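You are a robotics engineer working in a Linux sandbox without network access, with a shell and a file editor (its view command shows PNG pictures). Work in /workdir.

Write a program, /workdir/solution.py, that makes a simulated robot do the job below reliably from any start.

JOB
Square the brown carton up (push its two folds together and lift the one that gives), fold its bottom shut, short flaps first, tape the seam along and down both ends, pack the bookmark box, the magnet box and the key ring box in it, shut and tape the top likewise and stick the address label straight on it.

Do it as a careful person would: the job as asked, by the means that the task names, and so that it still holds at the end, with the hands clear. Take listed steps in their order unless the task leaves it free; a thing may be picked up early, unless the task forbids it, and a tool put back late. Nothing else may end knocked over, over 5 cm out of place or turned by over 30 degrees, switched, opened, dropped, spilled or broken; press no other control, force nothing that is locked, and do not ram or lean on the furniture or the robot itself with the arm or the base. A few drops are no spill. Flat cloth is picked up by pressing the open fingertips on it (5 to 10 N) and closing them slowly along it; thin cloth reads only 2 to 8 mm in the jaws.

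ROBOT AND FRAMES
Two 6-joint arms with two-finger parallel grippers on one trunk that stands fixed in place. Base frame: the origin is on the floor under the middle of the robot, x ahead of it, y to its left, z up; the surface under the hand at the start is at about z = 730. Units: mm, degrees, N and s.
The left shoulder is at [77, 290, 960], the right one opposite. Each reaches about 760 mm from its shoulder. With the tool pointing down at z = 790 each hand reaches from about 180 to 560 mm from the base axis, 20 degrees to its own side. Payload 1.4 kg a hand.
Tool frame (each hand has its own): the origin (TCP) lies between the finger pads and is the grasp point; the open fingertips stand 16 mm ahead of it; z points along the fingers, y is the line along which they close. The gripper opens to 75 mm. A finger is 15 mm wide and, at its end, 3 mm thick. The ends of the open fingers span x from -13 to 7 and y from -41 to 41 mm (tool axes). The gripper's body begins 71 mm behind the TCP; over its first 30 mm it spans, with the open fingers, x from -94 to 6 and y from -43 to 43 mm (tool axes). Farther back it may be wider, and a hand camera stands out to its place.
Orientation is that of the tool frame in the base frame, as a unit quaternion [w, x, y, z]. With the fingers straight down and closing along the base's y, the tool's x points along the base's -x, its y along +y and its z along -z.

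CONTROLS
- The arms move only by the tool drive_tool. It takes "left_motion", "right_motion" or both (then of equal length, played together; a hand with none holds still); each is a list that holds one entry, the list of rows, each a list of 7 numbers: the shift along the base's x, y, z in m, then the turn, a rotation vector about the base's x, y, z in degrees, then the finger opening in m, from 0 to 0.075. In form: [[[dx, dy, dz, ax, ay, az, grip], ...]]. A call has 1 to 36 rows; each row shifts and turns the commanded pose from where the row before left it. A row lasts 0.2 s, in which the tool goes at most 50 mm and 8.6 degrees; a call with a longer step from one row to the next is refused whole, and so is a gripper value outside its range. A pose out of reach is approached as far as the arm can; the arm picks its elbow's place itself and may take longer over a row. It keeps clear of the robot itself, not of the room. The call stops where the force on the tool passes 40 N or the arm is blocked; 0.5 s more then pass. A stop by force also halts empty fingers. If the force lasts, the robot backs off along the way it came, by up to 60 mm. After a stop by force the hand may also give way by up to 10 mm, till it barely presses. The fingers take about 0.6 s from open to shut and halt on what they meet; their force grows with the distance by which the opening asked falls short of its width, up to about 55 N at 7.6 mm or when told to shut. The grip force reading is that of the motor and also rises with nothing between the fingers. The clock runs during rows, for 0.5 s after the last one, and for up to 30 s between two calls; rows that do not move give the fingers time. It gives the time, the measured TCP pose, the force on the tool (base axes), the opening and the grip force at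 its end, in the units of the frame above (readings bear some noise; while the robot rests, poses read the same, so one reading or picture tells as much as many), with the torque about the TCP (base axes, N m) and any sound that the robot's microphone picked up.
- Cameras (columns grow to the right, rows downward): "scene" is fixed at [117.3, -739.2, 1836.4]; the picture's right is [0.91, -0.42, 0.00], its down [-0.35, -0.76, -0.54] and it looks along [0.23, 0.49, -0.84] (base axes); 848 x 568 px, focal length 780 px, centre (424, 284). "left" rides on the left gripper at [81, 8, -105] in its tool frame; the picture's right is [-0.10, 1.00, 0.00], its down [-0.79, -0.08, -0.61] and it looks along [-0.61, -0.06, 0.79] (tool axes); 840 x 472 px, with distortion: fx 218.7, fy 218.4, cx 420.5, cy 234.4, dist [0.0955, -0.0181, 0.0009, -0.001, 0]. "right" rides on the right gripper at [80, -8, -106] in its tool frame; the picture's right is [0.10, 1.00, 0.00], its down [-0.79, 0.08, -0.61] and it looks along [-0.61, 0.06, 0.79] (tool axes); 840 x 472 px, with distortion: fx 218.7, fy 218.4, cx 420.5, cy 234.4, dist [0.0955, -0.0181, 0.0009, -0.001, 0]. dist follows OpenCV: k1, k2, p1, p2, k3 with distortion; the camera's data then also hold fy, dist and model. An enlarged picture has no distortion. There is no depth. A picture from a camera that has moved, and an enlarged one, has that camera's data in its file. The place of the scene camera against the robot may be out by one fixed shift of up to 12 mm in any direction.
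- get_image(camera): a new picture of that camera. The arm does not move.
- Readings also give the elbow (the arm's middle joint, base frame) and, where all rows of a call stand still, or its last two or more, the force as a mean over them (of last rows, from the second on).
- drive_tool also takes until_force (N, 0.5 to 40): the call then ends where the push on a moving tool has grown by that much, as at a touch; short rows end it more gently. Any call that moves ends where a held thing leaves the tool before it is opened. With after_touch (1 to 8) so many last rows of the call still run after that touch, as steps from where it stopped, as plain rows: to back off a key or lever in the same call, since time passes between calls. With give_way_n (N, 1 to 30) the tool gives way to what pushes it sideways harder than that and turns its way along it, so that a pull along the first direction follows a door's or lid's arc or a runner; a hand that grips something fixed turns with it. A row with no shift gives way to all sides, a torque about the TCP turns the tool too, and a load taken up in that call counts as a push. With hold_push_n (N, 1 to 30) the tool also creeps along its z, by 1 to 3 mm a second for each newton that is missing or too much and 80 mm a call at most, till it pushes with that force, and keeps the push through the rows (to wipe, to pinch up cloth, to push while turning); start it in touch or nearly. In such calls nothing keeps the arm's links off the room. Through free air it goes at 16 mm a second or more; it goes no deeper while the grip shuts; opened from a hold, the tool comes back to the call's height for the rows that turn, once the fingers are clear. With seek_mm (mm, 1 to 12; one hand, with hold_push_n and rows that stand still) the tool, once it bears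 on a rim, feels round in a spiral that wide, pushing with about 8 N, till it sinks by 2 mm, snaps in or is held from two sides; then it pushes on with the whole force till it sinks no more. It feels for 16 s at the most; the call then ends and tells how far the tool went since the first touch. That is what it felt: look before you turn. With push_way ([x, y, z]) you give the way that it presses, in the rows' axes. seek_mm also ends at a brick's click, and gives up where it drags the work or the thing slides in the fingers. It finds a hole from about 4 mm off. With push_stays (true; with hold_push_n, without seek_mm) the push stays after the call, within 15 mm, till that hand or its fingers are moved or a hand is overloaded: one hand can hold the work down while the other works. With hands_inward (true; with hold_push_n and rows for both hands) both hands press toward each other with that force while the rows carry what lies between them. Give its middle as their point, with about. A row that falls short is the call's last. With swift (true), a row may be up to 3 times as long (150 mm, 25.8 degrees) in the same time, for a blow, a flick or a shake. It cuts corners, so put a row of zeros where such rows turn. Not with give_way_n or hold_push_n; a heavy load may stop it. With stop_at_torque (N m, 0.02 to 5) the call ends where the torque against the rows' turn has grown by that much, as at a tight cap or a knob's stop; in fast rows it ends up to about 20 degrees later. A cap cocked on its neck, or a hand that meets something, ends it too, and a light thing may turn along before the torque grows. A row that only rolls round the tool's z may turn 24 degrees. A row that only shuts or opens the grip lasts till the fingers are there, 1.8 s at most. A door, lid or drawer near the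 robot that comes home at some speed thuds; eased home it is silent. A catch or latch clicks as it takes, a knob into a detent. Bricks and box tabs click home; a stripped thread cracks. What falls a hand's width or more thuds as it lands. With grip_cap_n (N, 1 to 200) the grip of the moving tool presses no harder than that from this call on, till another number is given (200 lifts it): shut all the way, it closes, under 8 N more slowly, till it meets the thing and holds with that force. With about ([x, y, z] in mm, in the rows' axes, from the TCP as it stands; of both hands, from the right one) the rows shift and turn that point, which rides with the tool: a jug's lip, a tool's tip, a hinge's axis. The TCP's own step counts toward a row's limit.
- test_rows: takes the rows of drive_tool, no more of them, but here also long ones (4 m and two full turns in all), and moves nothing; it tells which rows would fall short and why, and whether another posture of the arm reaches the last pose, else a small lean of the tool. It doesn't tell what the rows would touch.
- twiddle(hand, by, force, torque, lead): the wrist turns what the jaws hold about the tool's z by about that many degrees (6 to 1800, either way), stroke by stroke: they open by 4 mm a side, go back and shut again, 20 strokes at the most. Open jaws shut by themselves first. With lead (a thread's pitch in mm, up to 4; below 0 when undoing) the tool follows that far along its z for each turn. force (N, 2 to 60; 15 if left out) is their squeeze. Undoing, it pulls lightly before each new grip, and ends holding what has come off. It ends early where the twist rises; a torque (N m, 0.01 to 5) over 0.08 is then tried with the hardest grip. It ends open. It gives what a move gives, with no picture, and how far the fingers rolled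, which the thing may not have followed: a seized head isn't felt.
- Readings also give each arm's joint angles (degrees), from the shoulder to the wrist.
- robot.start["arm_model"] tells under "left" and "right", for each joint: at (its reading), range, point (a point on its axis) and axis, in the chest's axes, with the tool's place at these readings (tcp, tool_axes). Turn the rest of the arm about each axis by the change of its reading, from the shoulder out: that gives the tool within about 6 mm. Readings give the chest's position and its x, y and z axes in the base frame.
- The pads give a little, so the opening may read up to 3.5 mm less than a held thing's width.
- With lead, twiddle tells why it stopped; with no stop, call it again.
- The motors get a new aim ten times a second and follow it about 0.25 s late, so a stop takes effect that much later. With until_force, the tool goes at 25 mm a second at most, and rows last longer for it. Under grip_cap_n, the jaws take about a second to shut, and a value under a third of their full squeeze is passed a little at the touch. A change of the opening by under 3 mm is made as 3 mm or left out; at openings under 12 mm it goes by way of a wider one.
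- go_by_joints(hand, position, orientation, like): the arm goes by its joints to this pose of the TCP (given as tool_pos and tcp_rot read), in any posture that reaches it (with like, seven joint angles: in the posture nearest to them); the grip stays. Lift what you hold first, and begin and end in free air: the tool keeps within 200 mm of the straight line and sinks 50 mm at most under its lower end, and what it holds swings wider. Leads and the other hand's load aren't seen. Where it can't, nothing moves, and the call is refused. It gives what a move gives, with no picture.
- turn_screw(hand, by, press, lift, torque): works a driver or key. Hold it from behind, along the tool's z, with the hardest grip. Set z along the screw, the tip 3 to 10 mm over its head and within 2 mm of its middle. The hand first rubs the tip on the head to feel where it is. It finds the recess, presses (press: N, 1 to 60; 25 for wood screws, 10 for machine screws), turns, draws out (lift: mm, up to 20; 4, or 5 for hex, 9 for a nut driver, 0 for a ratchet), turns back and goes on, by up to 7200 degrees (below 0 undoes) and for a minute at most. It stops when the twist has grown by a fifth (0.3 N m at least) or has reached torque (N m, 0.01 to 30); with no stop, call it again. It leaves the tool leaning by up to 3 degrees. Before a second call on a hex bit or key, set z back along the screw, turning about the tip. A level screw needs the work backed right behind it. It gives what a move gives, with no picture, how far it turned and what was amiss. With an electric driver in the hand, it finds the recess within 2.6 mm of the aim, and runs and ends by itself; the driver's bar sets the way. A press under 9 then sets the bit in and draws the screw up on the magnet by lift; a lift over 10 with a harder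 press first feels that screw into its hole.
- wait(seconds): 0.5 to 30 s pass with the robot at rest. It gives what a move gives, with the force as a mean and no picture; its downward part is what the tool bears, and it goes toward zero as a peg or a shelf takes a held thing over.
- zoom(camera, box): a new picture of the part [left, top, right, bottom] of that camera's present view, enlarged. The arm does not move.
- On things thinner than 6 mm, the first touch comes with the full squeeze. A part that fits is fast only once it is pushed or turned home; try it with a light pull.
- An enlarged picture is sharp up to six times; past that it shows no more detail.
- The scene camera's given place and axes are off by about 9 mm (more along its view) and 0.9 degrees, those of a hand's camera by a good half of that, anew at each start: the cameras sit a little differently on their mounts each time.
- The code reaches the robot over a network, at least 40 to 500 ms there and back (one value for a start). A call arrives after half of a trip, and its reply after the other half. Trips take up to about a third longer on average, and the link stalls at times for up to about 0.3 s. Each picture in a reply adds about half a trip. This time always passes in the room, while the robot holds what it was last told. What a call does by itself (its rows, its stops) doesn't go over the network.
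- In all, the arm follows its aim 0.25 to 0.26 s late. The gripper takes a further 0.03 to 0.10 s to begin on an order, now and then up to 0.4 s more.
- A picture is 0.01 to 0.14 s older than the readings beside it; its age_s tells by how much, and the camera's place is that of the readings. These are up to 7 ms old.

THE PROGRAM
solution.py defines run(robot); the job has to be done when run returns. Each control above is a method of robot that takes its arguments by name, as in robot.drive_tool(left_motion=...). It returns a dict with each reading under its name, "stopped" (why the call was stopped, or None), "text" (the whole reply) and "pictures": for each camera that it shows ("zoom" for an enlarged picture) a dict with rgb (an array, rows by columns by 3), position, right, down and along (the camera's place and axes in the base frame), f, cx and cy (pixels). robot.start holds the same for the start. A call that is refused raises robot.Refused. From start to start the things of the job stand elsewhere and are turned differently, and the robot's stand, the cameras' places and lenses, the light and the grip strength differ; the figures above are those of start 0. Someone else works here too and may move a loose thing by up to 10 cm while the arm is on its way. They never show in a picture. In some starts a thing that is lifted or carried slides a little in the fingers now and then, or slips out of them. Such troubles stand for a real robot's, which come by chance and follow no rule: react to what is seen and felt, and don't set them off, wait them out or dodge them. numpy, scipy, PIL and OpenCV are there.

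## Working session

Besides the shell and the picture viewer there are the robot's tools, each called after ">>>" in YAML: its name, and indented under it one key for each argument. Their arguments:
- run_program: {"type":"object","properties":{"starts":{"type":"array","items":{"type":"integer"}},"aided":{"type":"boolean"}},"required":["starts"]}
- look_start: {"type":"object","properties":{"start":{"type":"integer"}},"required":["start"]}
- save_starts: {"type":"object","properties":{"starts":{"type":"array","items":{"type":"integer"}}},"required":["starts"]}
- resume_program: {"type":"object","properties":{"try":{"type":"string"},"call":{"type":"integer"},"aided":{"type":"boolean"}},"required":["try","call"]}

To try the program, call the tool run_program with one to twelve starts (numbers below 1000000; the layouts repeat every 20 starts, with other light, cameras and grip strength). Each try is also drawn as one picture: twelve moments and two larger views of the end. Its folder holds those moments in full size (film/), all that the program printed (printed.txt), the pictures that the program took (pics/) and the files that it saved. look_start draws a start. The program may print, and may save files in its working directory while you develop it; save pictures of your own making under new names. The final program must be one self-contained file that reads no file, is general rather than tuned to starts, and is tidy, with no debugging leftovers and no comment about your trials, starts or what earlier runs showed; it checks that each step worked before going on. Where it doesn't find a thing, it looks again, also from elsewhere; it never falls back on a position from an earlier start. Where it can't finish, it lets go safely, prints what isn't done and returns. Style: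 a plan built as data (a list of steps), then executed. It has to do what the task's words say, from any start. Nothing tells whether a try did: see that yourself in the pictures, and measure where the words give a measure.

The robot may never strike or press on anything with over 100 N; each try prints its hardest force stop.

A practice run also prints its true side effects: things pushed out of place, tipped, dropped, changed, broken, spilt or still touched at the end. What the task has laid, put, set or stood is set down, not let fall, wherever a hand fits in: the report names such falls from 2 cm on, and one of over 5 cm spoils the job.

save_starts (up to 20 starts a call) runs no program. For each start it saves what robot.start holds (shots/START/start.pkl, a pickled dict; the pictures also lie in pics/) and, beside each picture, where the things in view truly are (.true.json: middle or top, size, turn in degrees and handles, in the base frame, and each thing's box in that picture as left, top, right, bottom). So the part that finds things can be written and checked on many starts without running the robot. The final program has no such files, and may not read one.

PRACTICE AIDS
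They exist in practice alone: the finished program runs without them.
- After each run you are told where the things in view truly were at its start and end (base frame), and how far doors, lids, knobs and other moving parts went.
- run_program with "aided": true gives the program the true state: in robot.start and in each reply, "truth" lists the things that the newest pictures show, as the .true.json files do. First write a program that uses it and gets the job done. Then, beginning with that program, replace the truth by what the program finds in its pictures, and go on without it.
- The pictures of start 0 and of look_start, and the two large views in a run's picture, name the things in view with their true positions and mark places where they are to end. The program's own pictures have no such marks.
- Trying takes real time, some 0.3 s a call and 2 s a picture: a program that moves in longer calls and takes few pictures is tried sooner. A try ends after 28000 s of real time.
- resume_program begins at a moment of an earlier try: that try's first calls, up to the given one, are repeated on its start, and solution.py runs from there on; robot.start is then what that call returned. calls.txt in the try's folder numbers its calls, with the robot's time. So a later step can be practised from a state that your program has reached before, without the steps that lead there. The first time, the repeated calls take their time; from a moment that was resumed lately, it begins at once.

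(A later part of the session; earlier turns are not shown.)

```bash
cd /workdir/dev; python3 - <<'E'
from ed import sub
s=open('../fin/j_tape.py').read()
a=s.index('def anchor('); b=s.index('def taping_place(')
s=s[:a]+'''def anchor(carton, along, up=0, out=0):
    """The left fingertips on the far flap, where they keep the carton from sliding, or above it."""
    aim = tip_at(carton.at(56 + 55 * out, along + (30 - along) * out, 55.7 + up), carton.rotation @ leaning(-120, 60))
    return aim if up else aim.pushing(carton.rotation @ (0, 1.5, -18))


def best_anchor(job, held, carton, floor=-math.inf):
    """How far along the carton the left hand leaves room for the right to tape the left end, and the margin."""
    def score(along, low):
        moments = [{LEFT: anchor(carton, along, up), RIGHT: roller_aim(held, carton, DOWN_THE_END[k]), "cargo": {RIGHT: held}}
                   for up, k in ((0, 1), (0, 3), (70, -1))]
        return job.rig.ease(moments, [CARTON, GUN], max(low, floor))
    return best((-15, 20, 60), score, 18)


def taping_ease(job, carton, floor):
    held = job.things[GUN].seen_from(working_grasp(job.things[GUN]))
    stops = (BESIDE, SET_ON[1], UP_THE_END[-1], SECOND_HALF[-1], *TEAR_OFF[-2:])
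    moments = [{RIGHT: roller_aim(held, carton, stop), "cargo": {RIGHT: held}} for stop in stops]
    moments += [{LEFT: aim} for aim in (near_press(carton, 90, 5), anchor(carton, 0, 37, 1))]
    least = carton_ease(job, long_moments(carton), between(job.carton, carton, 2), floor)
    if least > floor:
        least = min(least, job.rig.ease(moments, [CARTON, GUN], floor))
    return min(least, best_anchor(job, held, carton, floor)[1]) if least > floor else least


'''+s[b:]
open('../fin/j_tape.py','w').write(s)
sub('j','''    job.holding = False
''','''    steady = partial(anchor, carton, best_anchor(job, rig[RIGHT].cargo, carton)[0])
    job.holding = False
''')
sub('j','{LEFT: anchor(carton, 37, 1)}, loose','{LEFT: steady(37, 1)}, loose')
sub('j','''    rig.move({LEFT: anchor(carton, 27)}, {LEFT: anchor(carton, 3)})
    rig.move({LEFT: anchored(carton)}, speed=5)''','''    rig.move({LEFT: steady(27)}, {LEFT: steady(3)})
    rig.move({LEFT: steady()}, speed=5)''')
sub('j','rig.move({LEFT: anchor(carton, 70)})','rig.move({LEFT: steady(70)})')
# label
sub('d','''class Label(Thing):
    def edges''','''class Label(Thing):
    def parts(self):
        return [block((0, 0, 0), np.eye(3), (*LABEL_HALF, 1))]

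    def edges''')
sub('f','''        self.sealed = False  # whether one whole strip of tape lies over them
''','''        self.sealed = False  # whether one whole strip of tape lies over them
        self.labelled = False
''')
s=open('../fin/m_label.py').read()
a=s.index('def sight_label('); b=s.index('def lay_label(')
s=s[:a]+'''def sight_label(job):
    """Makes sure that the label is in the fingers, and gives the hold as it is seen."""
    arm, hold = job.rig[LEFT], job.hold
    fit = locate(arm.cargo.carried(arm.here()), [View(job.rig, RIGHT)], [], {"x": 14, "y": 14, "yaw": 24, "pitch": 12}, ["z", "roll"])
    label = fit.thing.seen_from(arm.here())
    skew = -hold.side * heading(label.rotation[::-2, 0])
    print("sight", round(fit.match, 2), fit.seen, hold, round(skew, 1), ((label.centre - LABEL_PINCH) @ label.rotation).round(1), round(wrap(fit.thing.yaw - job.carton.yaw + 90), 1))
    return hold


'''+s[b:]
open('../fin/m_label.py','w').write(s)
sub('m','label_pinch(feeder, hold._replace(dip=0), 20), 0)','label_pinch(feeder, hold._replace(dip=-LABEL_DROOP), 20), 0)')
sub('m','LABEL_ACROSS = 38','LABEL_DROOP = 12  # by so many degrees it hangs down from them\nLABEL_ACROSS = 38')
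sub('m','RIGHT: dab(job.carton, tool, -70, 70)})\n    job.approach','RIGHT: dab(job.carton, tool, -70, 70).gripping(75.0)})\n    job.approach')
sub('m','''    job.leave(LEFT, Label(carton.at(LABEL_ACROSS, 0, 53), carton.rotation @ rz(-90)))
''','''    job.leave(LEFT, None)
    job.labelled = True
''')
sub('m','    if LABEL not in job.things:','    if not job.labelled:')
sub('m','''    if not job.accept(LABEL, locate(label, views, ROBOT_BODY, {"x": 28, "y": 28, "yaw": 24})):
        raise Trouble("the label is not seen on the carton")
    if abs(wrap(job.things[LABEL].yaw - label.yaw)) > 8:
''','''    fit = locate(label, views, ROBOT_BODY, {"x": 28, "y": 28, "yaw": 24})
    if fit.match < GOOD_MATCH:
        raise Trouble("the label is not seen on the carton")
    if abs(wrap(fit.thing.yaw - label.yaw)) > 8:
''')
sub('f','''        """Notes that the hand's load now lies at that place."""
        self.things[self.loads.pop(hand).name], self.rig[hand].cargo = place, None
''','''        """Notes that the hand's load now lies at that place, if that is of any concern."""
        name, self.rig[hand].cargo = self.loads.pop(hand).name, None
        self.things.update({name: place} if place else {})
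''')
sub('m','rig.move({RIGHT: dab(carton, tool, -40, 25)})','rig.grip([RIGHT], 0.0)\n    rig.move({RIGHT: dab(carton, tool, -40, 25)})')
s=open('hook.py').read().replace("dict(hold=None,","dict(hold=None, labelled=False,"); open('hook.py','w').write(s)
E
grep -n "^def heading" -A3 ../fin/a_geometry.py; time A=1 ./D 1 24 | grep -v "^sight"
```

```text
86:def heading(v):
87-    return math.degrees(math.atan2(v[1], v[0]))
88-
89-
0 ok 464c 102p 12s
1 ok 468c 106p 38s
2 ok 463c 102p 12s
3 ok 477c 104p 29s
4 ok 467c 100p 14s
5 ok 468c 106p 33s [15l goal -0 pass_on] [15l feeder -0 move_box]
6 ok 478c 104p 29s [8r lim -1 put_back]
7 ok 455c 98p 13s
8 ok 463c 102p 13s
9 ok 491c 112p 29s
10 ok 454c 98p 13s
11 ok 464c 102p 13s
12 ok 463c 102p 12s
13 ok 467c 100p 12s
14 ok 476c 104p 13s
15 ok 449c 100p 13s
16 ok 486c 108p 14s [1l feeder 4 lift_off]
17 ok 486c 108p 13s
18 ok 492c 112p 32s
19 ok 426c 94p 12s
real	4m32.630s
user	6m10.600s
sys	0m0.485s
```

```bash
cd /workdir/dev && ./bld && wc -l ../solution.py && ls ../runs | tail -10
```

```text
3392 ../solution.py
096_start25
096_start39
097_start20
097_start21
097_start22
097_start25
097_start27
097_start30
097_start33
097_start39
```

>>> run_program:
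  starts: [23,24,26,28,29,31,32,34]
  aided: true

```text
start 23: the program ran to its end; ended at 1607 s after 923 calls; force stops 0; side effects: none; picture: runs/098_start23/film.png
truly, at the start (base frame, mm): bookmark box middle [434.0, 127.0, 742.0], turned 64.0 degrees; brown carton inside top [358.0, -181.0, 813.0], turned -97.0 degrees; magnet box middle [391.0, -8.0, 746.0], turned 178.0 degrees; key ring box middle [268.0, 52.0, 744.0], turned 111.0 degrees; address label middle [547.0, 82.0, 805.0], turned -87.0 degrees; chipboard gift tag middle [240.0, 590.0, 761.0], turned -7.0 degrees; brown carton left bottom flap middle [319.0, -145.0, 738.0], turned to 0.0 degrees (shut 90.0, open 0.0); brown carton front bottom flap middle [312.0, -175.0, 732.0], turned to 0.0 degrees (shut 90.0, open 0.0); brown carton left wall middle [406.0, -156.0, 738.0], turned to 2.0 degrees (shut 90.0, open 0.0); brown carton back bottom flap middle [292.0, -334.0, 741.0], turned to 0.0 degrees (shut 90.0, open 0.0); brown carton back wall middle [383.0, -345.0, 741.0], turned to 178.0 degrees (shut 90.0, open 0.0); brown carton right bottom flap middle [292.0, -364.0, 735.0], turned to -0.0 degrees (shut 90.0, open 0.0); brown carton left top flap middle [493.0, -167.0, 738.0], turned to 0.0 degrees (shut 90.0, open 0.0); brown carton front top flap middle [493.0, -197.0, 732.0], turned to 0.0 degrees (shut 90.0, open 0.0); brown carton right wall middle [379.0, -375.0, 735.0], turned to 2.0 degrees (shut 90.0, open 0.0); brown carton back top flap middle [473.0, -356.0, 741.0], turned to 0.0 degrees (shut 90.0, open 0.0)
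truly, at the end (base frame, mm): brown carton middle [475.0, -77.0, 782.0], turned -48.0 degrees; address label middle [451.0, -114.0, 835.0], turned -139.0 degrees; teal tape gun middle [356.0, -544.0, 759.0], turned 25.0 degrees; brown carton back wall middle [359.0, -191.0, 782.0], turned to 92.4 degrees (shut 90.0, open 0.0); rubber stamp middle [-60.0, 585.0, 797.0], turned 0.0 degrees; brown carton back top flap middle [389.0, -164.0, 833.0], turned to 90.2 degrees (shut 90.0, open 0.0); brown carton right top flap middle [464.0, -188.0, 829.0], turned to 90.0 degrees (shut 90.0, open 0.0); brown carton right wall middle [492.0, -217.0, 782.0], turned to 87.6 degrees (shut 90.0, open 0.0); ink pad middle [-50.0, 720.0, 768.0], turned 90.0 degrees; leaflet middle [678.0, -315.0, 863.0], turned -83.0 degrees; brown carton front top flap middle [445.0, -104.0, 833.0], turned to 90.3 degrees (shut 90.0, open 0.0)
truly, parts that move: brown carton left bottom flap turns from 90 (shut) to 0 (open) degrees: 0 at the start, -0.5 to 134.4 on the way, 89.7 at the end; brown carton front bottom flap turns from 90 (shut) to 0 (open) degrees: 0 at the start, -1.5 to 90.3 on the way, 90 at the end; brown carton left wall turns from 90 (shut) to 0 (open) degrees: 2 at the start, 2 to 130.9 on the way, 87.6 at the end; brown carton back bottom flap turns from 90 (shut) to 0 (open) degrees: 0 at the start, -7.6 to 90.3 on the way, 90 at the end; brown carton back wall turns from 90 (shut) to 0 (open) degrees: 178 at the start, 49.1 to 178 on the way, 92.4 at the end; brown carton right bottom flap turns from 90 (shut) to 0 (open) degrees: -0 at the start, -0.1 to 136.5 on the way, 89.7 at the end; brown carton left top flap turns from 90 (shut) to 0 (open) degrees: 0 at the start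, -1.5 to 134.2 on the way, 90 at the end; brown carton front top flap turns from 90 (shut) to 0 (open) degrees: 0 at the start, -2.6 to 90.3 on the way, 90.3 at the end

start 24: the program ran to its end; ended at 1405 s after 824 calls; force stops 0; side effects: none; picture: runs/098_start24/film.png
truly, at the start (base frame, mm): brown carton middle [379.0, -208.0, 732.0], turned -102.0 degrees; bookmark box middle [258.0, 106.0, 742.0], turned -116.0 degrees; brown carton inside top [336.0, -199.0, 813.0], turned -102.0 degrees; magnet box middle [443.0, 44.0, 746.0], turned 67.0 degrees; key ring box middle [224.0, -41.0, 744.0], turned 67.0 degrees; address label middle [553.0, 64.0, 805.0], turned -77.0 degrees; chipboard gift tag middle [240.0, 540.0, 761.0], turned -7.0 degrees; brown carton left bottom flap middle [300.0, -161.0, 738.0], turned to 0.0 degrees (shut 90.0, open 0.0); kitchen scale tare button middle [265.0, 624.0, 779.0], slid to -0.0 (shut 0.0, open 2.0); brown carton front bottom flap middle [290.0, -189.0, 732.0], turned to 0.0 degrees (shut 90.0, open 0.0); brown carton left wall middle [386.0, -179.0, 738.0], turned to 2.0 degrees (shut 90.0, open 0.0); brown carton back bottom flap middle [256.0, -345.0, 741.0], turned to 0.0 degrees (shut 90.0, open 0.0); brown carton left top flap middle [471.0, -197.0, 738.0], turned to 0.0 degrees (shut 90.0, open 0.0); brown carton back wall middle [345.0, -365.0, 741.0], turned to 178.0 degrees (shut 90.0, open 0.0); brown carton front top flap middle [468.0, -228.0, 732.0], turned to 0.0 degrees (shut 90.0, open 0.0); brown carton right bottom flap middle [254.0, -376.0, 735.0], turned to -0.0 degrees (shut 90.0, open 0.0)
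truly, at the end (base frame, mm): address label middle [441.0, -115.0, 835.0], turned -141.0 degrees; teal tape gun middle [345.0, -660.0, 759.0], turned 19.0 degrees; kitchen scale middle [210.0, 710.0, 769.0], turned 0.0 degrees; leaflet middle [637.0, -408.0, 863.0], turned -87.0 degrees
truly, parts that move: brown carton left bottom flap turns from 90 (shut) to 0 (open) degrees: 0 at the start, 0 to 131 on the way, 89.7 at the end; kitchen scale tare button slides from 0 (shut) to 2 (open) mm: -0 at the start, -0 to -0 on the way, -0 at the end; brown carton front bottom flap turns from 90 (shut) to 0 (open) degrees: 0 at the start, -0.2 to 90.3 on the way, 90 at the end; brown carton left wall turns from 90 (shut) to 0 (open) degrees: 2 at the start, 2 to 131.3 on the way, 87.9 at the end; brown carton back bottom flap turns from 90 (shut) to 0 (open) degrees: 0 at the start, -8.3 to 90.3 on the way, 90 at the end; brown carton left top flap turns from 90 (shut) to 0 (open) degrees: 0 at the start, -1.5 to 121.8 on the way, 90 at the end; brown carton back wall turns from 90 (shut) to 0 (open) degrees: 178 at the start, 48.7 to 178 on the way, 92.1 at the end; brown carton front top flap turns from 90 (shut) to 0 (open) degrees: 0 at the start, -1.2 to 90.3 on the way, 90.3 at the end

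start 26: the program ran to its end; ended at 1343 s after 799 calls; force stops 0; side effects: none; picture: runs/098_start26/film.png
truly, at the start (base frame, mm): brown carton middle [291.0, -191.0, 732.0], turned -95.0 degrees; bookmark box middle [311.0, 157.0, 742.0], turned -92.0 degrees; brown carton inside top [246.0, -187.0, 813.0], turned -95.0 degrees; magnet box middle [414.0, 61.0, 746.0], turned -60.0 degrees; key ring box middle [244.0, 4.0, 744.0], turned 1.0 degrees; address label middle [529.0, 66.0, 805.0], turned -96.0 degrees; chipboard gift tag middle [240.0, 590.0, 761.0], turned -7.0 degrees; brown carton left wall middle [294.0, -161.0, 738.0], turned to 2.0 degrees (shut 90.0, open 0.0); brown carton left bottom flap middle [207.0, -153.0, 738.0], turned to 0.0 degrees (shut 90.0, open 0.0); brown carton front bottom flap middle [200.0, -183.0, 732.0], turned to 0.0 degrees (shut 90.0, open 0.0); brown carton left top flap middle [381.0, -169.0, 738.0], turned to 0.0 degrees (shut 90.0, open 0.0); brown carton front top flap middle [382.0, -200.0, 732.0], turned to 0.0 degrees (shut 90.0, open 0.0); brown carton back wall middle [276.0, -350.0, 741.0], turned to 178.0 degrees (shut 90.0, open 0.0); brown carton back bottom flap middle [185.0, -342.0, 741.0], turned to 0.0 degrees (shut 90.0, open 0.0); brown carton back top flap middle [367.0, -359.0, 741.0], turned to 0.0 degrees (shut 90.0, open 0.0); kitchen scale middle [210.0, 760.0, 769.0], turned 0.0 degrees
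truly, at the end (base frame, mm): brown carton middle [462.0, -83.0, 782.0], turned -48.0 degrees; address label middle [436.0, -117.0, 835.0], turned -139.0 degrees; teal tape gun middle [475.0, -606.0, 759.0], turned 3.0 degrees; leaflet middle [632.0, -272.0, 863.0], turned -99.0 degrees; brown carton back top flap middle [375.0, -169.0, 833.0], turned to 90.2 degrees (shut 90.0, open 0.0); brown carton back wall middle [344.0, -196.0, 782.0], turned to 92.4 degrees (shut 90.0, open 0.0)
truly, parts that move: brown carton left wall turns from 90 (shut) to 0 (open) degrees: 2 at the start, 2 to 131 on the way, 87.6 at the end; brown carton left bottom flap turns from 90 (shut) to 0 (open) degrees: 0 at the start, -0.8 to 136 on the way, 89.7 at the end; brown carton front bottom flap turns from 90 (shut) to 0 (open) degrees: 0 at the start, -0.3 to 90.3 on the way, 90 at the end; brown carton left top flap turns from 90 (shut) to 0 (open) degrees: 0 at the start, -0.6 to 121.6 on the way, 90 at the end; brown carton front top flap turns from 90 (shut) to 0 (open) degrees: 0 at the start, -2.6 to 90.3 on the way, 90.3 at the end; brown carton back wall turns from 90 (shut) to 0 (open) degrees: 178 at the start, 49 to 178 on the way, 92.4 at the end; brown carton back bottom flap turns from 90 (shut) to 0 (open) degrees: 0 at the start, -10 to 90.3 on the way, 90 at the end; brown carton back top flap turns from 90 (shut) to 0 (open) degrees: 0 at the start, -10.2 to 90.3 on the way, 90.2 at the end

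start 28: the program ran to its end; ended at 1397 s after 811 calls; force stops 0; side effects: none; picture: runs/098_start28/film.png
truly, at the start (base frame, mm): brown carton middle [359.0, -54.0, 732.0], turned -81.0 degrees; bookmark box middle [457.0, 276.0, 742.0], turned -32.0 degrees; brown carton inside top [315.0, -61.0, 813.0], turned -81.0 degrees; magnet box middle [500.0, 117.0, 746.0], turned -4.0 degrees; key ring box middle [356.0, 132.0, 744.0], turned -47.0 degrees; address label middle [650.0, 192.0, 805.0], turned -114.0 degrees; brown carton left wall middle [354.0, -25.0, 738.0], turned to 2.0 degrees (shut 90.0, open 0.0); brown carton left bottom flap middle [268.0, -38.0, 738.0], turned to 0.0 degrees (shut 90.0, open 0.0); brown carton front bottom flap middle [268.0, -68.0, 732.0], turned to 0.0 degrees (shut 90.0, open 0.0); brown carton left top flap middle [440.0, -11.0, 738.0], turned to 0.0 degrees (shut 90.0, open 0.0); brown carton front top flap middle [449.0, -41.0, 732.0], turned to 0.0 degrees (shut 90.0, open 0.0); brown carton back wall middle [383.0, -213.0, 741.0], turned to 178.0 degrees (shut 90.0, open 0.0); brown carton back bottom flap middle [293.0, -226.0, 741.0], turned to 0.0 degrees (shut 90.0, open 0.0); brown carton right wall middle [387.0, -243.0, 735.0], turned to 2.0 degrees (shut 90.0, open 0.0); brown carton back top flap middle [473.0, -199.0, 741.0], turned to 0.0 degrees (shut 90.0, open 0.0); brown carton right bottom flap middle [301.0, -256.0, 735.0], turned to -0.0 degrees (shut 90.0, open 0.0)
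truly, at the end (base frame, mm): brown carton middle [480.0, -40.0, 782.0], turned -39.0 degrees; address label middle [464.0, -77.0, 835.0], turned -128.0 degrees; teal tape gun middle [537.0, -512.0, 759.0], turned 26.0 degrees; chipboard gift tag middle [170.0, 690.0, 761.0], turned 6.0 degrees; chipboard gift tag middle [340.0, 690.0, 761.0], turned -7.0 degrees; brown carton right top flap middle [486.0, -152.0, 829.0], turned to 90.0 degrees (shut 90.0, open 0.0); brown carton right wall middle [519.0, -176.0, 782.0], turned to 87.9 degrees (shut 90.0, open 0.0); brown carton back top flap middle [408.0, -140.0, 833.0], turned to 90.2 degrees (shut 90.0, open 0.0); brown carton back wall middle [383.0, -172.0, 782.0], turned to 92.1 degrees (shut 90.0, open 0.0); kitchen scale tare button middle [365.0, 774.0, 779.0], slid to -0.0 (shut 0.0, open 2.0); ink pad middle [50.0, 820.0, 768.0], turned 90.0 degrees; brown carton front top flap middle [455.0, -72.0, 833.0], turned to 90.3 degrees (shut 90.0, open 0.0)
truly, parts that move: brown carton left wall turns from 90 (shut) to 0 (open) degrees: 2 at the start, 2 to 130.4 on the way, 87.9 at the end; brown carton left bottom flap turns from 90 (shut) to 0 (open) degrees: 0 at the start, 0 to 136 on the way, 89.7 at the end; brown carton front bottom flap turns from 90 (shut) to 0 (open) degrees: 0 at the start, 0 to 90.3 on the way, 90 at the end; brown carton left top flap turns from 90 (shut) to 0 (open) degrees: 0 at the start, -0.3 to 133.9 on the way, 90 at the end; brown carton front top flap turns from 90 (shut) to 0 (open) degrees: 0 at the start, -2 to 90.3 on the way, 90.3 at the end; brown carton back wall turns from 90 (shut) to 0 (open) degrees: 178 at the start, 49.6 to 178 on the way, 92.1 at the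 end; brown carton back bottom flap turns from 90 (shut) to 0 (open) degrees: 0 at the start, -8.1 to 90.3 on the way, 90 at the end; brown carton right wall turns from 90 (shut) to 0 (open) degrees: 2 at the start, 2 to 130.4 on the way, 87.9 at the end

start 29: the program ran to its end; ended at 1718 s after 846 calls; force stops 0; side effects: none; picture: runs/098_start29/film.png
truly, at the start (base frame, mm): brown carton middle [399.0, -212.0, 732.0], turned -83.0 degrees; bookmark box middle [338.0, 107.0, 742.0], turned -168.0 degrees; brown carton inside top [355.0, -217.0, 813.0], turned -83.0 degrees; magnet box middle [382.0, -41.0, 746.0], turned 1.0 degrees; key ring box middle [235.0, -62.0, 744.0], turned 22.0 degrees; address label middle [558.0, 3.0, 805.0], turned -88.0 degrees; brown carton left bottom flap middle [309.0, -192.0, 738.0], turned to 0.0 degrees (shut 90.0, open 0.0); brown carton front bottom flap middle [309.0, -223.0, 732.0], turned to 0.0 degrees (shut 90.0, open 0.0); brown carton left wall middle [396.0, -182.0, 738.0], turned to 2.0 degrees (shut 90.0, open 0.0); brown carton back bottom flap middle [328.0, -381.0, 741.0], turned to 0.0 degrees (shut 90.0, open 0.0); brown carton back wall middle [419.0, -370.0, 741.0], turned to 178.0 degrees (shut 90.0, open 0.0); brown carton right bottom flap middle [335.0, -411.0, 735.0], turned to -0.0 degrees (shut 90.0, open 0.0); brown carton left top flap middle [483.0, -171.0, 738.0], turned to 0.0 degrees (shut 90.0, open 0.0); brown carton front top flap middle [490.0, -201.0, 732.0], turned to 0.0 degrees (shut 90.0, open 0.0); brown carton right wall middle [422.0, -400.0, 735.0], turned to 2.0 degrees (shut 90.0, open 0.0); brown carton back top flap middle [509.0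, -359.0, 741.0], turned to 0.0 degrees (shut 90.0, open 0.0)
truly, at the end (base frame, mm): brown carton middle [454.0, -86.0, 782.0], turned -46.0 degrees; address label middle [173.0, 525.0, 967.0], turned -131.0 degrees; teal tape gun middle [344.0, -614.0, 759.0], turned 35.0 degrees; brown carton back wall middle [340.0, -203.0, 782.0], turned to 91.7 degrees (shut 90.0, open 0.0); brown carton back top flap middle [369.0, -175.0, 833.0], turned to 90.2 degrees (shut 90.0, open 0.0); brown carton right top flap middle [446.0, -196.0, 829.0], turned to 90.0 degrees (shut 90.0, open 0.0)
truly, parts that move: brown carton left bottom flap turns from 90 (shut) to 0 (open) degrees: 0 at the start, -0.1 to 135 on the way, 89.7 at the end; brown carton front bottom flap turns from 90 (shut) to 0 (open) degrees: 0 at the start, 0 to 90.3 on the way, 90 at the end; brown carton left wall turns from 90 (shut) to 0 (open) degrees: 2 at the start, 2 to 129.6 on the way, 88.3 at the end; brown carton back bottom flap turns from 90 (shut) to 0 (open) degrees: 0 at the start, -7.6 to 90.3 on the way, 90 at the end; brown carton back wall turns from 90 (shut) to 0 (open) degrees: 178 at the start, 50.4 to 178 on the way, 91.7 at the end; brown carton right bottom flap turns from 90 (shut) to 0 (open) degrees: -0 at the start, -0.3 to 138.2 on the way, 89.7 at the end; brown carton left top flap turns from 90 (shut) to 0 (open) degrees: 0 at the start, -1.3 to 134.3 on the way, 90 at the end; brown carton front top flap turns from 90 (shut) to 0 (open) degrees: 0 at the start, -0.4 to 90.3 on the way, 90.3 at the end

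start 31: the program ran to its end; ended at 533 s after 298 calls; force stops 0; side effects: none; picture: runs/098_start31/film.png
truly, at the start (base frame, mm): brown carton middle [500.0, -170.0, 732.0], turned -90.0 degrees; bookmark box middle [482.0, 166.0, 742.0], turned 4.0 degrees; brown carton inside top [455.0, -170.0, 813.0], turned -90.0 degrees; magnet box middle [557.0, 7.0, 746.0], turned -1.0 degrees; key ring box middle [346.0, 85.0, 744.0], turned 92.0 degrees; address label middle [675.0, 70.0, 805.0], turned -90.0 degrees; brown carton front bottom flap middle [409.0, -170.0, 732.0], turned to 0.0 degrees (shut 90.0, open 0.0); brown carton left bottom flap middle [413.0, -140.0, 738.0], turned to 0.0 degrees (shut 90.0, open 0.0); brown carton back bottom flap middle [409.0, -330.0, 741.0], turned to 0.0 degrees (shut 90.0, open 0.0); brown carton right bottom flap middle [413.0, -360.0, 735.0], turned to -0.0 degrees (shut 90.0, open 0.0); brown carton left wall middle [500.0, -140.0, 738.0], turned to 2.0 degrees (shut 90.0, open 0.0); brown carton back wall middle [500.0, -330.0, 741.0], turned to 178.0 degrees (shut 90.0, open 0.0); brown carton right wall middle [500.0, -360.0, 735.0], turned to 2.0 degrees (shut 90.0, open 0.0); brown carton left top flap middle [587.0, -140.0, 738.0], turned to 0.0 degrees (shut 90.0, open 0.0); brown carton front top flap middle [591.0, -170.0, 732.0], turned to 0.0 degrees (shut 90.0, open 0.0); brown carton back top flap middle [591.0, -330.0, 741.0], turned to 0.0 degrees (shut 90.0, open 0.0)
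truly, at the end (base frame, mm): brown carton middle [330.0, -131.0, 861.0], turned -53.0 degrees; bookmark box middle [482.0, 166.0, 742.0], turned 4.0 degrees; brown carton inside top [395.0, -82.0, 906.0], turned -53.0 degrees; magnet box middle [636.0, 218.0, 746.0], turned -1.0 degrees; address label middle [675.0, 70.0, 805.0], turned -90.0 degrees; chipboard gift tag middle [220.0, 590.0, 761.0], turned 6.0 degrees; chipboard gift tag middle [390.0, 590.0, 761.0], turned -7.0 degrees; ink pad middle [100.0, 720.0, 768.0], turned 90.0 degrees; kitchen scale tare button middle [415.0, 674.0, 779.0], slid to -0.0 (shut 0.0, open 2.0); kitchen scale middle [360.0, 760.0, 769.0], turned 0.0 degrees; brown carton front bottom flap middle [356.0, -112.0, 937.0], turned to 53.2 degrees (shut 90.0, open 0.0); brown carton right bottom flap middle [441.0, -140.0, 909.0], turned to 88.9 degrees (shut 90.0, open 0.0)
truly, parts that move: brown carton front bottom flap turns from 90 (shut) to 0 (open) degrees: 0 at the start, -3.1 to 90.3 on the way, 53.2 at the end; brown carton left bottom flap turns from 90 (shut) to 0 (open) degrees: 0 at the start, 0 to 135.1 on the way, 88.9 at the end; brown carton back bottom flap turns from 90 (shut) to 0 (open) degrees: 0 at the start, -5.7 to 90.3 on the way, 53.2 at the end; brown carton right bottom flap turns from 90 (shut) to 0 (open) degrees: -0 at the start, -0 to 138.1 on the way, 88.9 at the end; brown carton left wall turns from 90 (shut) to 0 (open) degrees: 2 at the start, 2 to 130.5 on the way, 87.6 at the end; brown carton back wall turns from 90 (shut) to 0 (open) degrees: 178 at the start, 49.5 to 178 on the way, 92.4 at the end; brown carton right wall turns from 90 (shut) to 0 (open) degrees: 2 at the start, 2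 to 130.5 on the way, 87.6 at the end; brown carton left top flap turns from 90 (shut) to 0 (open) degrees: 0 at the start, 0 to 0 on the way, -0 at the end

start 32: the program ran to its end; ended at 1335 s after 738 calls; force stops 0; side effects: none; picture: runs/098_start32/film.png
truly, at the start (base frame, mm): brown carton middle [460.0, -220.0, 732.0], turned -90.0 degrees; bookmark box middle [357.0, 6.0, 742.0], turned -96.0 degrees; brown carton inside top [415.0, -220.0, 813.0], turned -90.0 degrees; magnet box middle [558.0, -1.0, 746.0], turned 129.0 degrees; key ring box middle [564.0, 141.0, 744.0], turned -3.0 degrees; address label middle [708.0, 17.0, 805.0], turned -120.0 degrees; chipboard gift tag middle [390.0, 540.0, 761.0], turned -7.0 degrees; brown carton left bottom flap middle [372.0, -190.0, 738.0], turned to 0.0 degrees (shut 90.0, open 0.0); brown carton front bottom flap middle [368.0, -220.0, 732.0], turned to 0.0 degrees (shut 90.0, open 0.0); kitchen scale tare button middle [415.0, 624.0, 779.0], slid to -0.0 (shut 0.0, open 2.0); brown carton left wall middle [460.0, -190.0, 738.0], turned to 2.0 degrees (shut 90.0, open 0.0); chipboard gift tag middle [220.0, 540.0, 761.0], turned 6.0 degrees; brown carton back bottom flap middle [368.0, -380.0, 741.0], turned to 0.0 degrees (shut 90.0, open 0.0); brown carton back wall middle [459.0, -380.0, 741.0], turned to 178.0 degrees (shut 90.0, open 0.0); kitchen scale middle [360.0, 710.0, 769.0], turned 0.0 degrees; brown carton left top flap middle [547.0, -190.0, 738.0], turned to 0.0 degrees (shut 90.0, open 0.0)
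truly, at the end (base frame, mm): brown carton middle [487.0, -59.0, 782.0], turned -38.0 degrees; address label middle [473.0, -93.0, 835.0], turned -125.0 degrees; teal tape gun middle [511.0, -624.0, 759.0], turned 3.0 degrees; chipboard gift tag middle [390.0, 540.0, 761.0], turned -7.0 degrees; brown carton back wall middle [390.0, -190.0, 782.0], turned to 92.0 degrees (shut 90.0, open 0.0)
truly, parts that move: brown carton left bottom flap turns from 90 (shut) to 0 (open) degrees: 0 at the start, -0.4 to 133.4 on the way, 89.7 at the end; brown carton front bottom flap turns from 90 (shut) to 0 (open) degrees: 0 at the start, -1.5 to 90.3 on the way, 90 at the end; kitchen scale tare button slides from 0 (shut) to 2 (open) mm: -0 at the start, -0 to -0 on the way, -0 at the end; brown carton left wall turns from 90 (shut) to 0 (open) degrees: 2 at the start, 2 to 130.6 on the way, 88 at the end; brown carton back bottom flap turns from 90 (shut) to 0 (open) degrees: 0 at the start, -7.5 to 90.3 on the way, 90 at the end; brown carton back wall turns from 90 (shut) to 0 (open) degrees: 178 at the start, 49.4 to 178 on the way, 92 at the end; brown carton left top flap turns from 90 (shut) to 0 (open) degrees: 0 at the start, 0 to 132.7 on the way, 90 at the end; brown carton front top flap turns from 90 (shut) to 0 (open) degrees: 0 at the start, -2.4 to 90.3 on the way, 90.3 at the end

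start 34: the program ran to its end; ended at 1322 s after 775 calls; force stops 0; side effects: none; picture: runs/098_start34/film.png
truly, at the start (base frame, mm): brown carton middle [450.0, -220.0, 732.0], turned -90.0 degrees; bookmark box middle [366.0, 138.0, 742.0], turned 136.0 degrees; brown carton inside top [405.0, -220.0, 813.0], turned -90.0 degrees; magnet box middle [519.0, -5.0, 746.0], turned -35.0 degrees; key ring box middle [350.0, -25.0, 744.0], turned -6.0 degrees; address label middle [625.0, 20.0, 805.0], turned -90.0 degrees; chipboard gift tag middle [340.0, 540.0, 761.0], turned -7.0 degrees; kitchen scale tare button middle [365.0, 624.0, 779.0], slid to -0.0 (shut 0.0, open 2.0); brown carton left bottom flap middle [363.0, -190.0, 738.0], turned to 0.0 degrees (shut 90.0, open 0.0); brown carton front bottom flap middle [359.0, -220.0, 732.0], turned to 0.0 degrees (shut 90.0, open 0.0); chipboard gift tag middle [170.0, 540.0, 761.0], turned 6.0 degrees; brown carton back bottom flap middle [359.0, -380.0, 741.0], turned to 0.0 degrees (shut 90.0, open 0.0); brown carton left wall middle [450.0, -190.0, 738.0], turned to 2.0 degrees (shut 90.0, open 0.0); kitchen scale middle [310.0, 710.0, 769.0], turned 0.0 degrees; brown carton right bottom flap middle [363.0, -410.0, 735.0], turned to -0.0 degrees (shut 90.0, open 0.0); brown carton back wall middle [450.0, -380.0, 741.0], turned to 178.0 degrees (shut 90.0, open 0.0)
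truly, at the end (base frame, mm): address label middle [452.0, -77.0, 835.0], turned -137.0 degrees; teal tape gun middle [486.0, -635.0, 759.0], turned 10.0 degrees; chipboard gift tag middle [170.0, 540.0, 761.0], turned 6.0 degrees; chipboard gift tag middle [340.0, 540.0, 761.0], turned -7.0 degrees; ink pad middle [50.0, 670.0, 768.0], turned 90.0 degrees; kitchen scale middle [310.0, 710.0, 769.0], turned 0.0 degrees; water cup middle [190.0, 880.0, 805.0], turned 90.0 degrees
truly, parts that move: kitchen scale tare button slides from 0 (shut) to 2 (open) mm: -0 at the start, -0 to -0 on the way, -0 at the end; brown carton left bottom flap turns from 90 (shut) to 0 (open) degrees: 0 at the start, 0 to 131.5 on the way, 89.7 at the end; brown carton front bottom flap turns from 90 (shut) to 0 (open) degrees: 0 at the start, 0 to 90.3 on the way, 90 at the end; brown carton back bottom flap turns from 90 (shut) to 0 (open) degrees: 0 at the start, -8.2 to 90.3 on the way, 90 at the end; brown carton left wall turns from 90 (shut) to 0 (open) degrees: 2 at the start, 2 to 130.5 on the way, 87.8 at the end; brown carton right bottom flap turns from 90 (shut) to 0 (open) degrees: -0 at the start, -0.1 to 137.6 on the way, 89.7 at the end; brown carton back wall turns from 90 (shut) to 0 (open) degrees: 178 at the start, 49.5 to 178 on the way, 92.2 at the end; brown carton right wall turns from 90 (shut) to 0 (open) degrees: 2 at the start, 2 to 130.5 on the way, 87.8 at the end
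```

```bash
cd /workdir/dev && ./S 098 | cut -c1-260; grep -h "^sight\|sight " ../runs/098_start*/printed.txt | head -30
```

```text
098_start23: last step 24 done cpu 161 rej 6
    About to square the carton up: the carton has moved.
    About to square the carton up: the carton has moved.
    Trying to square the carton up: the carton's folds are not caught between the hands.
    Trying to pack the key ring box: stopped in row 6 (right hand): the held thing left the tool.
    Trying to tape the top: right hand out of reach, approached as far as the arm can: row 1 (row 1: the arm would meet the other arm.
098_start24: last step 24 done cpu 113 rej 1
    Trying to square the carton up: the carton's folds are not caught between the hands.
098_start26: last step 24 done cpu 111 rej 1
    Trying to pack the key ring box: stopped in row 7 (right hand): the held thing left the tool.
098_start28: last step 24 done cpu 94 rej 0
    Trying to square the carton up: the carton's folds are not caught between the hands.
098_start29: last step 23 FAILED cpu 114 rej 5
    Trying to check the label: the label is not seen on the carton.
    Trying to check the label: the label is not seen on the carton.
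    Trying to check the label: the label is not seen on the carton.
    Trying to check the label: the label is not seen on the carton.
098_start31: last step 8 FAILED cpu 69 rej 5
    Trying to tape the bottom: stopped in row 31 (right hand): the held thing left the tool.
    Trying to tape the bottom: there is no room to move the tape gun.
    Trying to tape the bottom: there is no room to move the tape gun.
    Trying to tape the bottom: there is no room to move the tape gun.
098_start32: last step 24 done cpu 94 rej 3
    About to set the boxes aside: the bookmark box has moved.
098_start34: last step 24 done cpu 88 rej 0
```

```bash
cd /workdir/dev && grep -h "sight" ../runs/098_start*/log.txt | cut -c1-250 | head -30; cat ../fin/m_label.py
```

```text
PRINT sight 1.0 192 Hold(skew=-24, side=-1, dip=22, slope=27, aside=0) -23.3 [43.2 -1.8  5.2] -7.8
PRINT sight 1.0 192 Hold(skew=-36, side=-1, dip=30, slope=27, aside=0) -32.4 [41.3  1.   0.4] -10.4
PRINT sight 1.0 180 Hold(skew=-36, side=-1, dip=22, slope=27, aside=0) -33.7 [39.  -0.1  2.6] -9.9
PRINT sight 0.88 204 Hold(skew=24, side=-1, dip=22, slope=27, aside=0) 23.0 [44.6 -0.5 11. ] 4.4
PRINT sight 0.61 228 Hold(skew=0, side=-1, dip=22, slope=27, aside=0) -21.7 [39.   6.8 -4.4] 21.7
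PRINT sight 0.89 228 Hold(skew=24, side=-1, dip=30, slope=27, aside=0) 21.5 [43.3  8.2  2.4] 1.6
PRINT sight 1.0 180 Hold(skew=-36, side=-1, dip=30, slope=27, aside=0) -33.2 [37.9 -5.   1.1] -10.6


# ---------------------------------------------------------------- the label

LABEL_PINCH = vec(-3, 0, 16)  # in the tool frame
LABEL_FREE = 94  # of its length stands out of the fingers
LABEL_DROOP = 12  # by so many degrees it hangs down from them
LABEL_ACROSS = 38  # from the seam to the label's middle
Hold = namedtuple("Hold", "skew side dip slope aside", defaults=(0,))
Hold.__doc__ = """How the label is held: the fingers' heading against it, the side of the camera, how far the fingers dip
at the feeder and over the carton, and how far the label's middle line passes beside them."""


def label_pinch(feeder, hold, depth):
    """The left fingers above and below the label's free end, so deep over it."""
    rotation = sideways(feeder.yaw + hold.skew, hold.dip, hold.side)
    point = feeder.at(20 - LABEL_HALF[0], 0, 0) + (depth - 20) * rz(feeder.yaw + hold.skew)[:, 0]
    return tip_at(point, rotation, 26.0, LABEL_PINCH)


def peeling(feeder, hold):
    aim = label_pinch(feeder, hold, 20).gripping(0.0)
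    return [aim.moved(feeder.rotation @ (-back, 0, up)) for back, up in ((20, 5), (60, 15), (100, 35), (125, 70))]


def label_lay(carton, hold, along, up):
    rotation = sideways(carton.yaw - 90 + hold.skew, hold.slope, hold.side)
    return tip_at(carton.at(LABEL_ACROSS - hold.aside, along, 52.7 + up), rotation, 0.0, LABEL_PINCH)


def laying(carton, hold):
    """The way down for the label: once its far end touches the carton, the fingers swing round that end."""
    swing = [cos_sin(share * (hold.slope + 5)) for share in (1, 1, 0.7)]
    spots = [(LABEL_FREE * c - LABEL_HALF[0], LABEL_FREE * s + up) for (c, s), up in zip(swing, (45, 15, 0))]
    return [label_lay(carton, hold, *spot) for spot in (*spots, (LABEL_FREE - LABEL_HALF[0], 8))]


def leaving(carton, hold):
    return [label_lay(carton, hold, *spot).gripping(14.0) for spot in ((82, 8), (150, 50))]


def dab(carton, tool, along, up=0, across=0):
    return tip_at(carton.at(LABEL_ACROSS + across, along, 52.7 + up), tool)


def dabbing_tool(job, hold, floor=-math.inf):
    def moments(tool):
        return [{RIGHT: dab(job.carton, tool, -70, 70)}, {RIGHT: dab(job.carton, tool, 42, 0, 20)},
                {RIGHT: dab(job.carton, tool, -15), LEFT: laying(job.carton, hold)[-1]}]
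    return best_tool(job, (job.carton.yaw + 30, 25, -30), moments, floor)


def label_hold(job, floor=-math.inf):
    """The way of holding the label that suits both the feeder and the carton, and the margin."""
    feeder, carton = job.things[FEEDER], job.carton

    def score(hold, low):
        taking = [label_pinch(feeder, hold, -35), label_pinch(feeder, hold, 20), *peeling(feeder, hold)]
        least = job.rig.ease([{LEFT: aim} for aim in taking], [FEEDER], max(low, floor))
        if least > max(low, floor):
            moments = [{LEFT: aim, "at": carton} for aim in laying(carton, hold)[::3] + leaving(carton, hold)]
            least = min(least, 4 + job.rig.ease(moments, [CARTON]))
        return least

    holds = (Hold(*values, dip, slope) for dip, slope in ((15, 20), (22, 20), (22, 27), (30, 27))
             for values in nearest_first(both_ways(12, 3), (1, -1)))
    return best(holds, score, 12)


def make_way(job):
    """Slides the shut carton to where the label can be fetched and stuck on, unless it stands there."""
    job.find(FEEDER, LEFT)
    job.find(CARTON, RIGHT)

    def score(place, floor):
        if job.space(place, CARTON) < min(15, job.space(job.carton, CARTON)) or not slide_way(job, place):
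            return -5
        with job.supposing(CARTON, place):
            hold, least = label_hold(job, floor)
            return min(least, dabbing_tool(job, hold, floor)[1]) if least > floor else least

    for _ in range(3):
        if score(job.carton, 5) > 5:
            return
        moves = nearest_first(both_ways(25, 3), range(0, -200, -25), both_ways(12, 3))
        drag(job, choose((job.carton.placed(job.carton.centre + (x, y, 0), job.carton.yaw + yaw) for x, y, yaw in moves),
                         score, "fetch the label", enough=10))


def take_label(job):
    rig = job.rig
    make_way(job)
    job.park(RIGHT)
    hold = job.hold = label_hold(job)[0]
    job.approach(FEEDER, {LEFT: label_pinch(job.things[FEEDER], hold, -35).up(25)})
    feeder = job.things[FEEDER]
    rig.move({LEFT: label_pinch(feeder, hold, -25)})
    rig.settle(LEFT)
    rig.move({LEFT: label_pinch(feeder, hold, 20)}, speed=10)
    rig.settle(LEFT)
    rig.grip([LEFT], 0.0)
    job.things[LABEL] = Label(feeder.centre, feeder.rotation)
    job.take(LEFT, LABEL, label_pinch(feeder, hold._replace(dip=-LABEL_DROOP), 20), 0)
    rig.move(*({LEFT: aim} for aim in peeling(feeder, hold)), speed=8)


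def sight_label(job):
    """Makes sure that the label is in the fingers, and gives the hold as it is seen."""
    arm, hold = job.rig[LEFT], job.hold
    fit = locate(arm.cargo.carried(arm.here()), [View(job.rig, RIGHT)], [], {"x": 14, "y": 14, "yaw": 24, "pitch": 12}, ["z", "roll"])
    label = fit.thing.seen_from(arm.here())
    skew = -hold.side * heading(label.rotation[::-2, 0])
    print("sight", round(fit.match, 2), fit.seen, hold, round(skew, 1), ((label.centre - LABEL_PINCH) @ label.rotation).round(1), round(wrap(fit.thing.yaw - job.carton.yaw + 90), 1))
    return hold


def lay_label(job):
    """Lays the label on the carton with the left hand, tacks it with the right, and lets go."""
    rig = job.rig
    tool = dabbing_tool(job, job.hold)[0]
    rig.travel({LEFT: laying(job.carton, job.hold)[0], RIGHT: dab(job.carton, tool, -70, 70).gripping(75.0)})
    job.approach(CARTON, {RIGHT: rig[RIGHT].aim})
    carton, hold = job.carton, sight_label(job)
    for aim in laying(carton, hold)[1:]:
        rig.move({LEFT: aim}, speed=6)
        rig.settle(LEFT)
    rig.grip([RIGHT], 0.0)
    rig.move({RIGHT: dab(carton, tool, -40, 25)})
    rig.settle(RIGHT)
    for along in (-40, -15):
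        rig.move({RIGHT: dab(carton, tool, along, 12)}, {RIGHT: dab(carton, tool, along).pushing(-6 * UP)}, speed=4)
    job.leave(LEFT, None)
    job.labelled = True
    rig.grip([LEFT], 14.0)
    drawn, gone = leaving(carton, hold)
    rig.move({LEFT: drawn}, speed=5, loose=True)
    rig.move({LEFT: gone, RIGHT: dab(carton, tool, -15, 50)})


def stick_label(job):
    if not job.labelled:
        if LEFT not in job.loads:
            take_label(job)
        lay_label(job)


def press_label(job):
    """Presses the label down all over."""
    rig = job.rig
    job.park(LEFT)
    tool = dabbing_tool(job, job.hold)[0]
    job.approach(CARTON, {RIGHT: dab(job.carton, tool, -70, 70)})
    finger = partial(dab, job.carton, tool)
    for along, across in ((15, 0), (42, -20), (42, 20), (-42, 20), (-42, -20)):
        over = {RIGHT: finger(along, 14, across)}
        rig.move(over, speed=15)
        rig.move({RIGHT: finger(along, 0, across).pushing(-6 * UP)}, over, speed=5)
    rig.move({RIGHT: finger(-40, 80)})


def check_label(job):
    carton = job.carton
    job.park(LEFT)
    views = [job.view_from(RIGHT, carton.at(-90, -90, 260), carton.at(LABEL_ACROSS, 0, 53))]
    job.accept(CARTON, locate(carton, views, ROBOT_BODY, NEARBY))
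    label = Label(job.carton.at(LABEL_ACROSS, 0, 53), job.carton.rotation @ rz(-90))
    fit = locate(label, views, ROBOT_BODY, {"x": 28, "y": 28, "yaw": 24})
    if fit.match < GOOD_MATCH:
        raise Trouble("the label is not seen on the carton")
    if abs(wrap(fit.thing.yaw - label.yaw)) > 8:
        raise Trouble("the label is askew")
```

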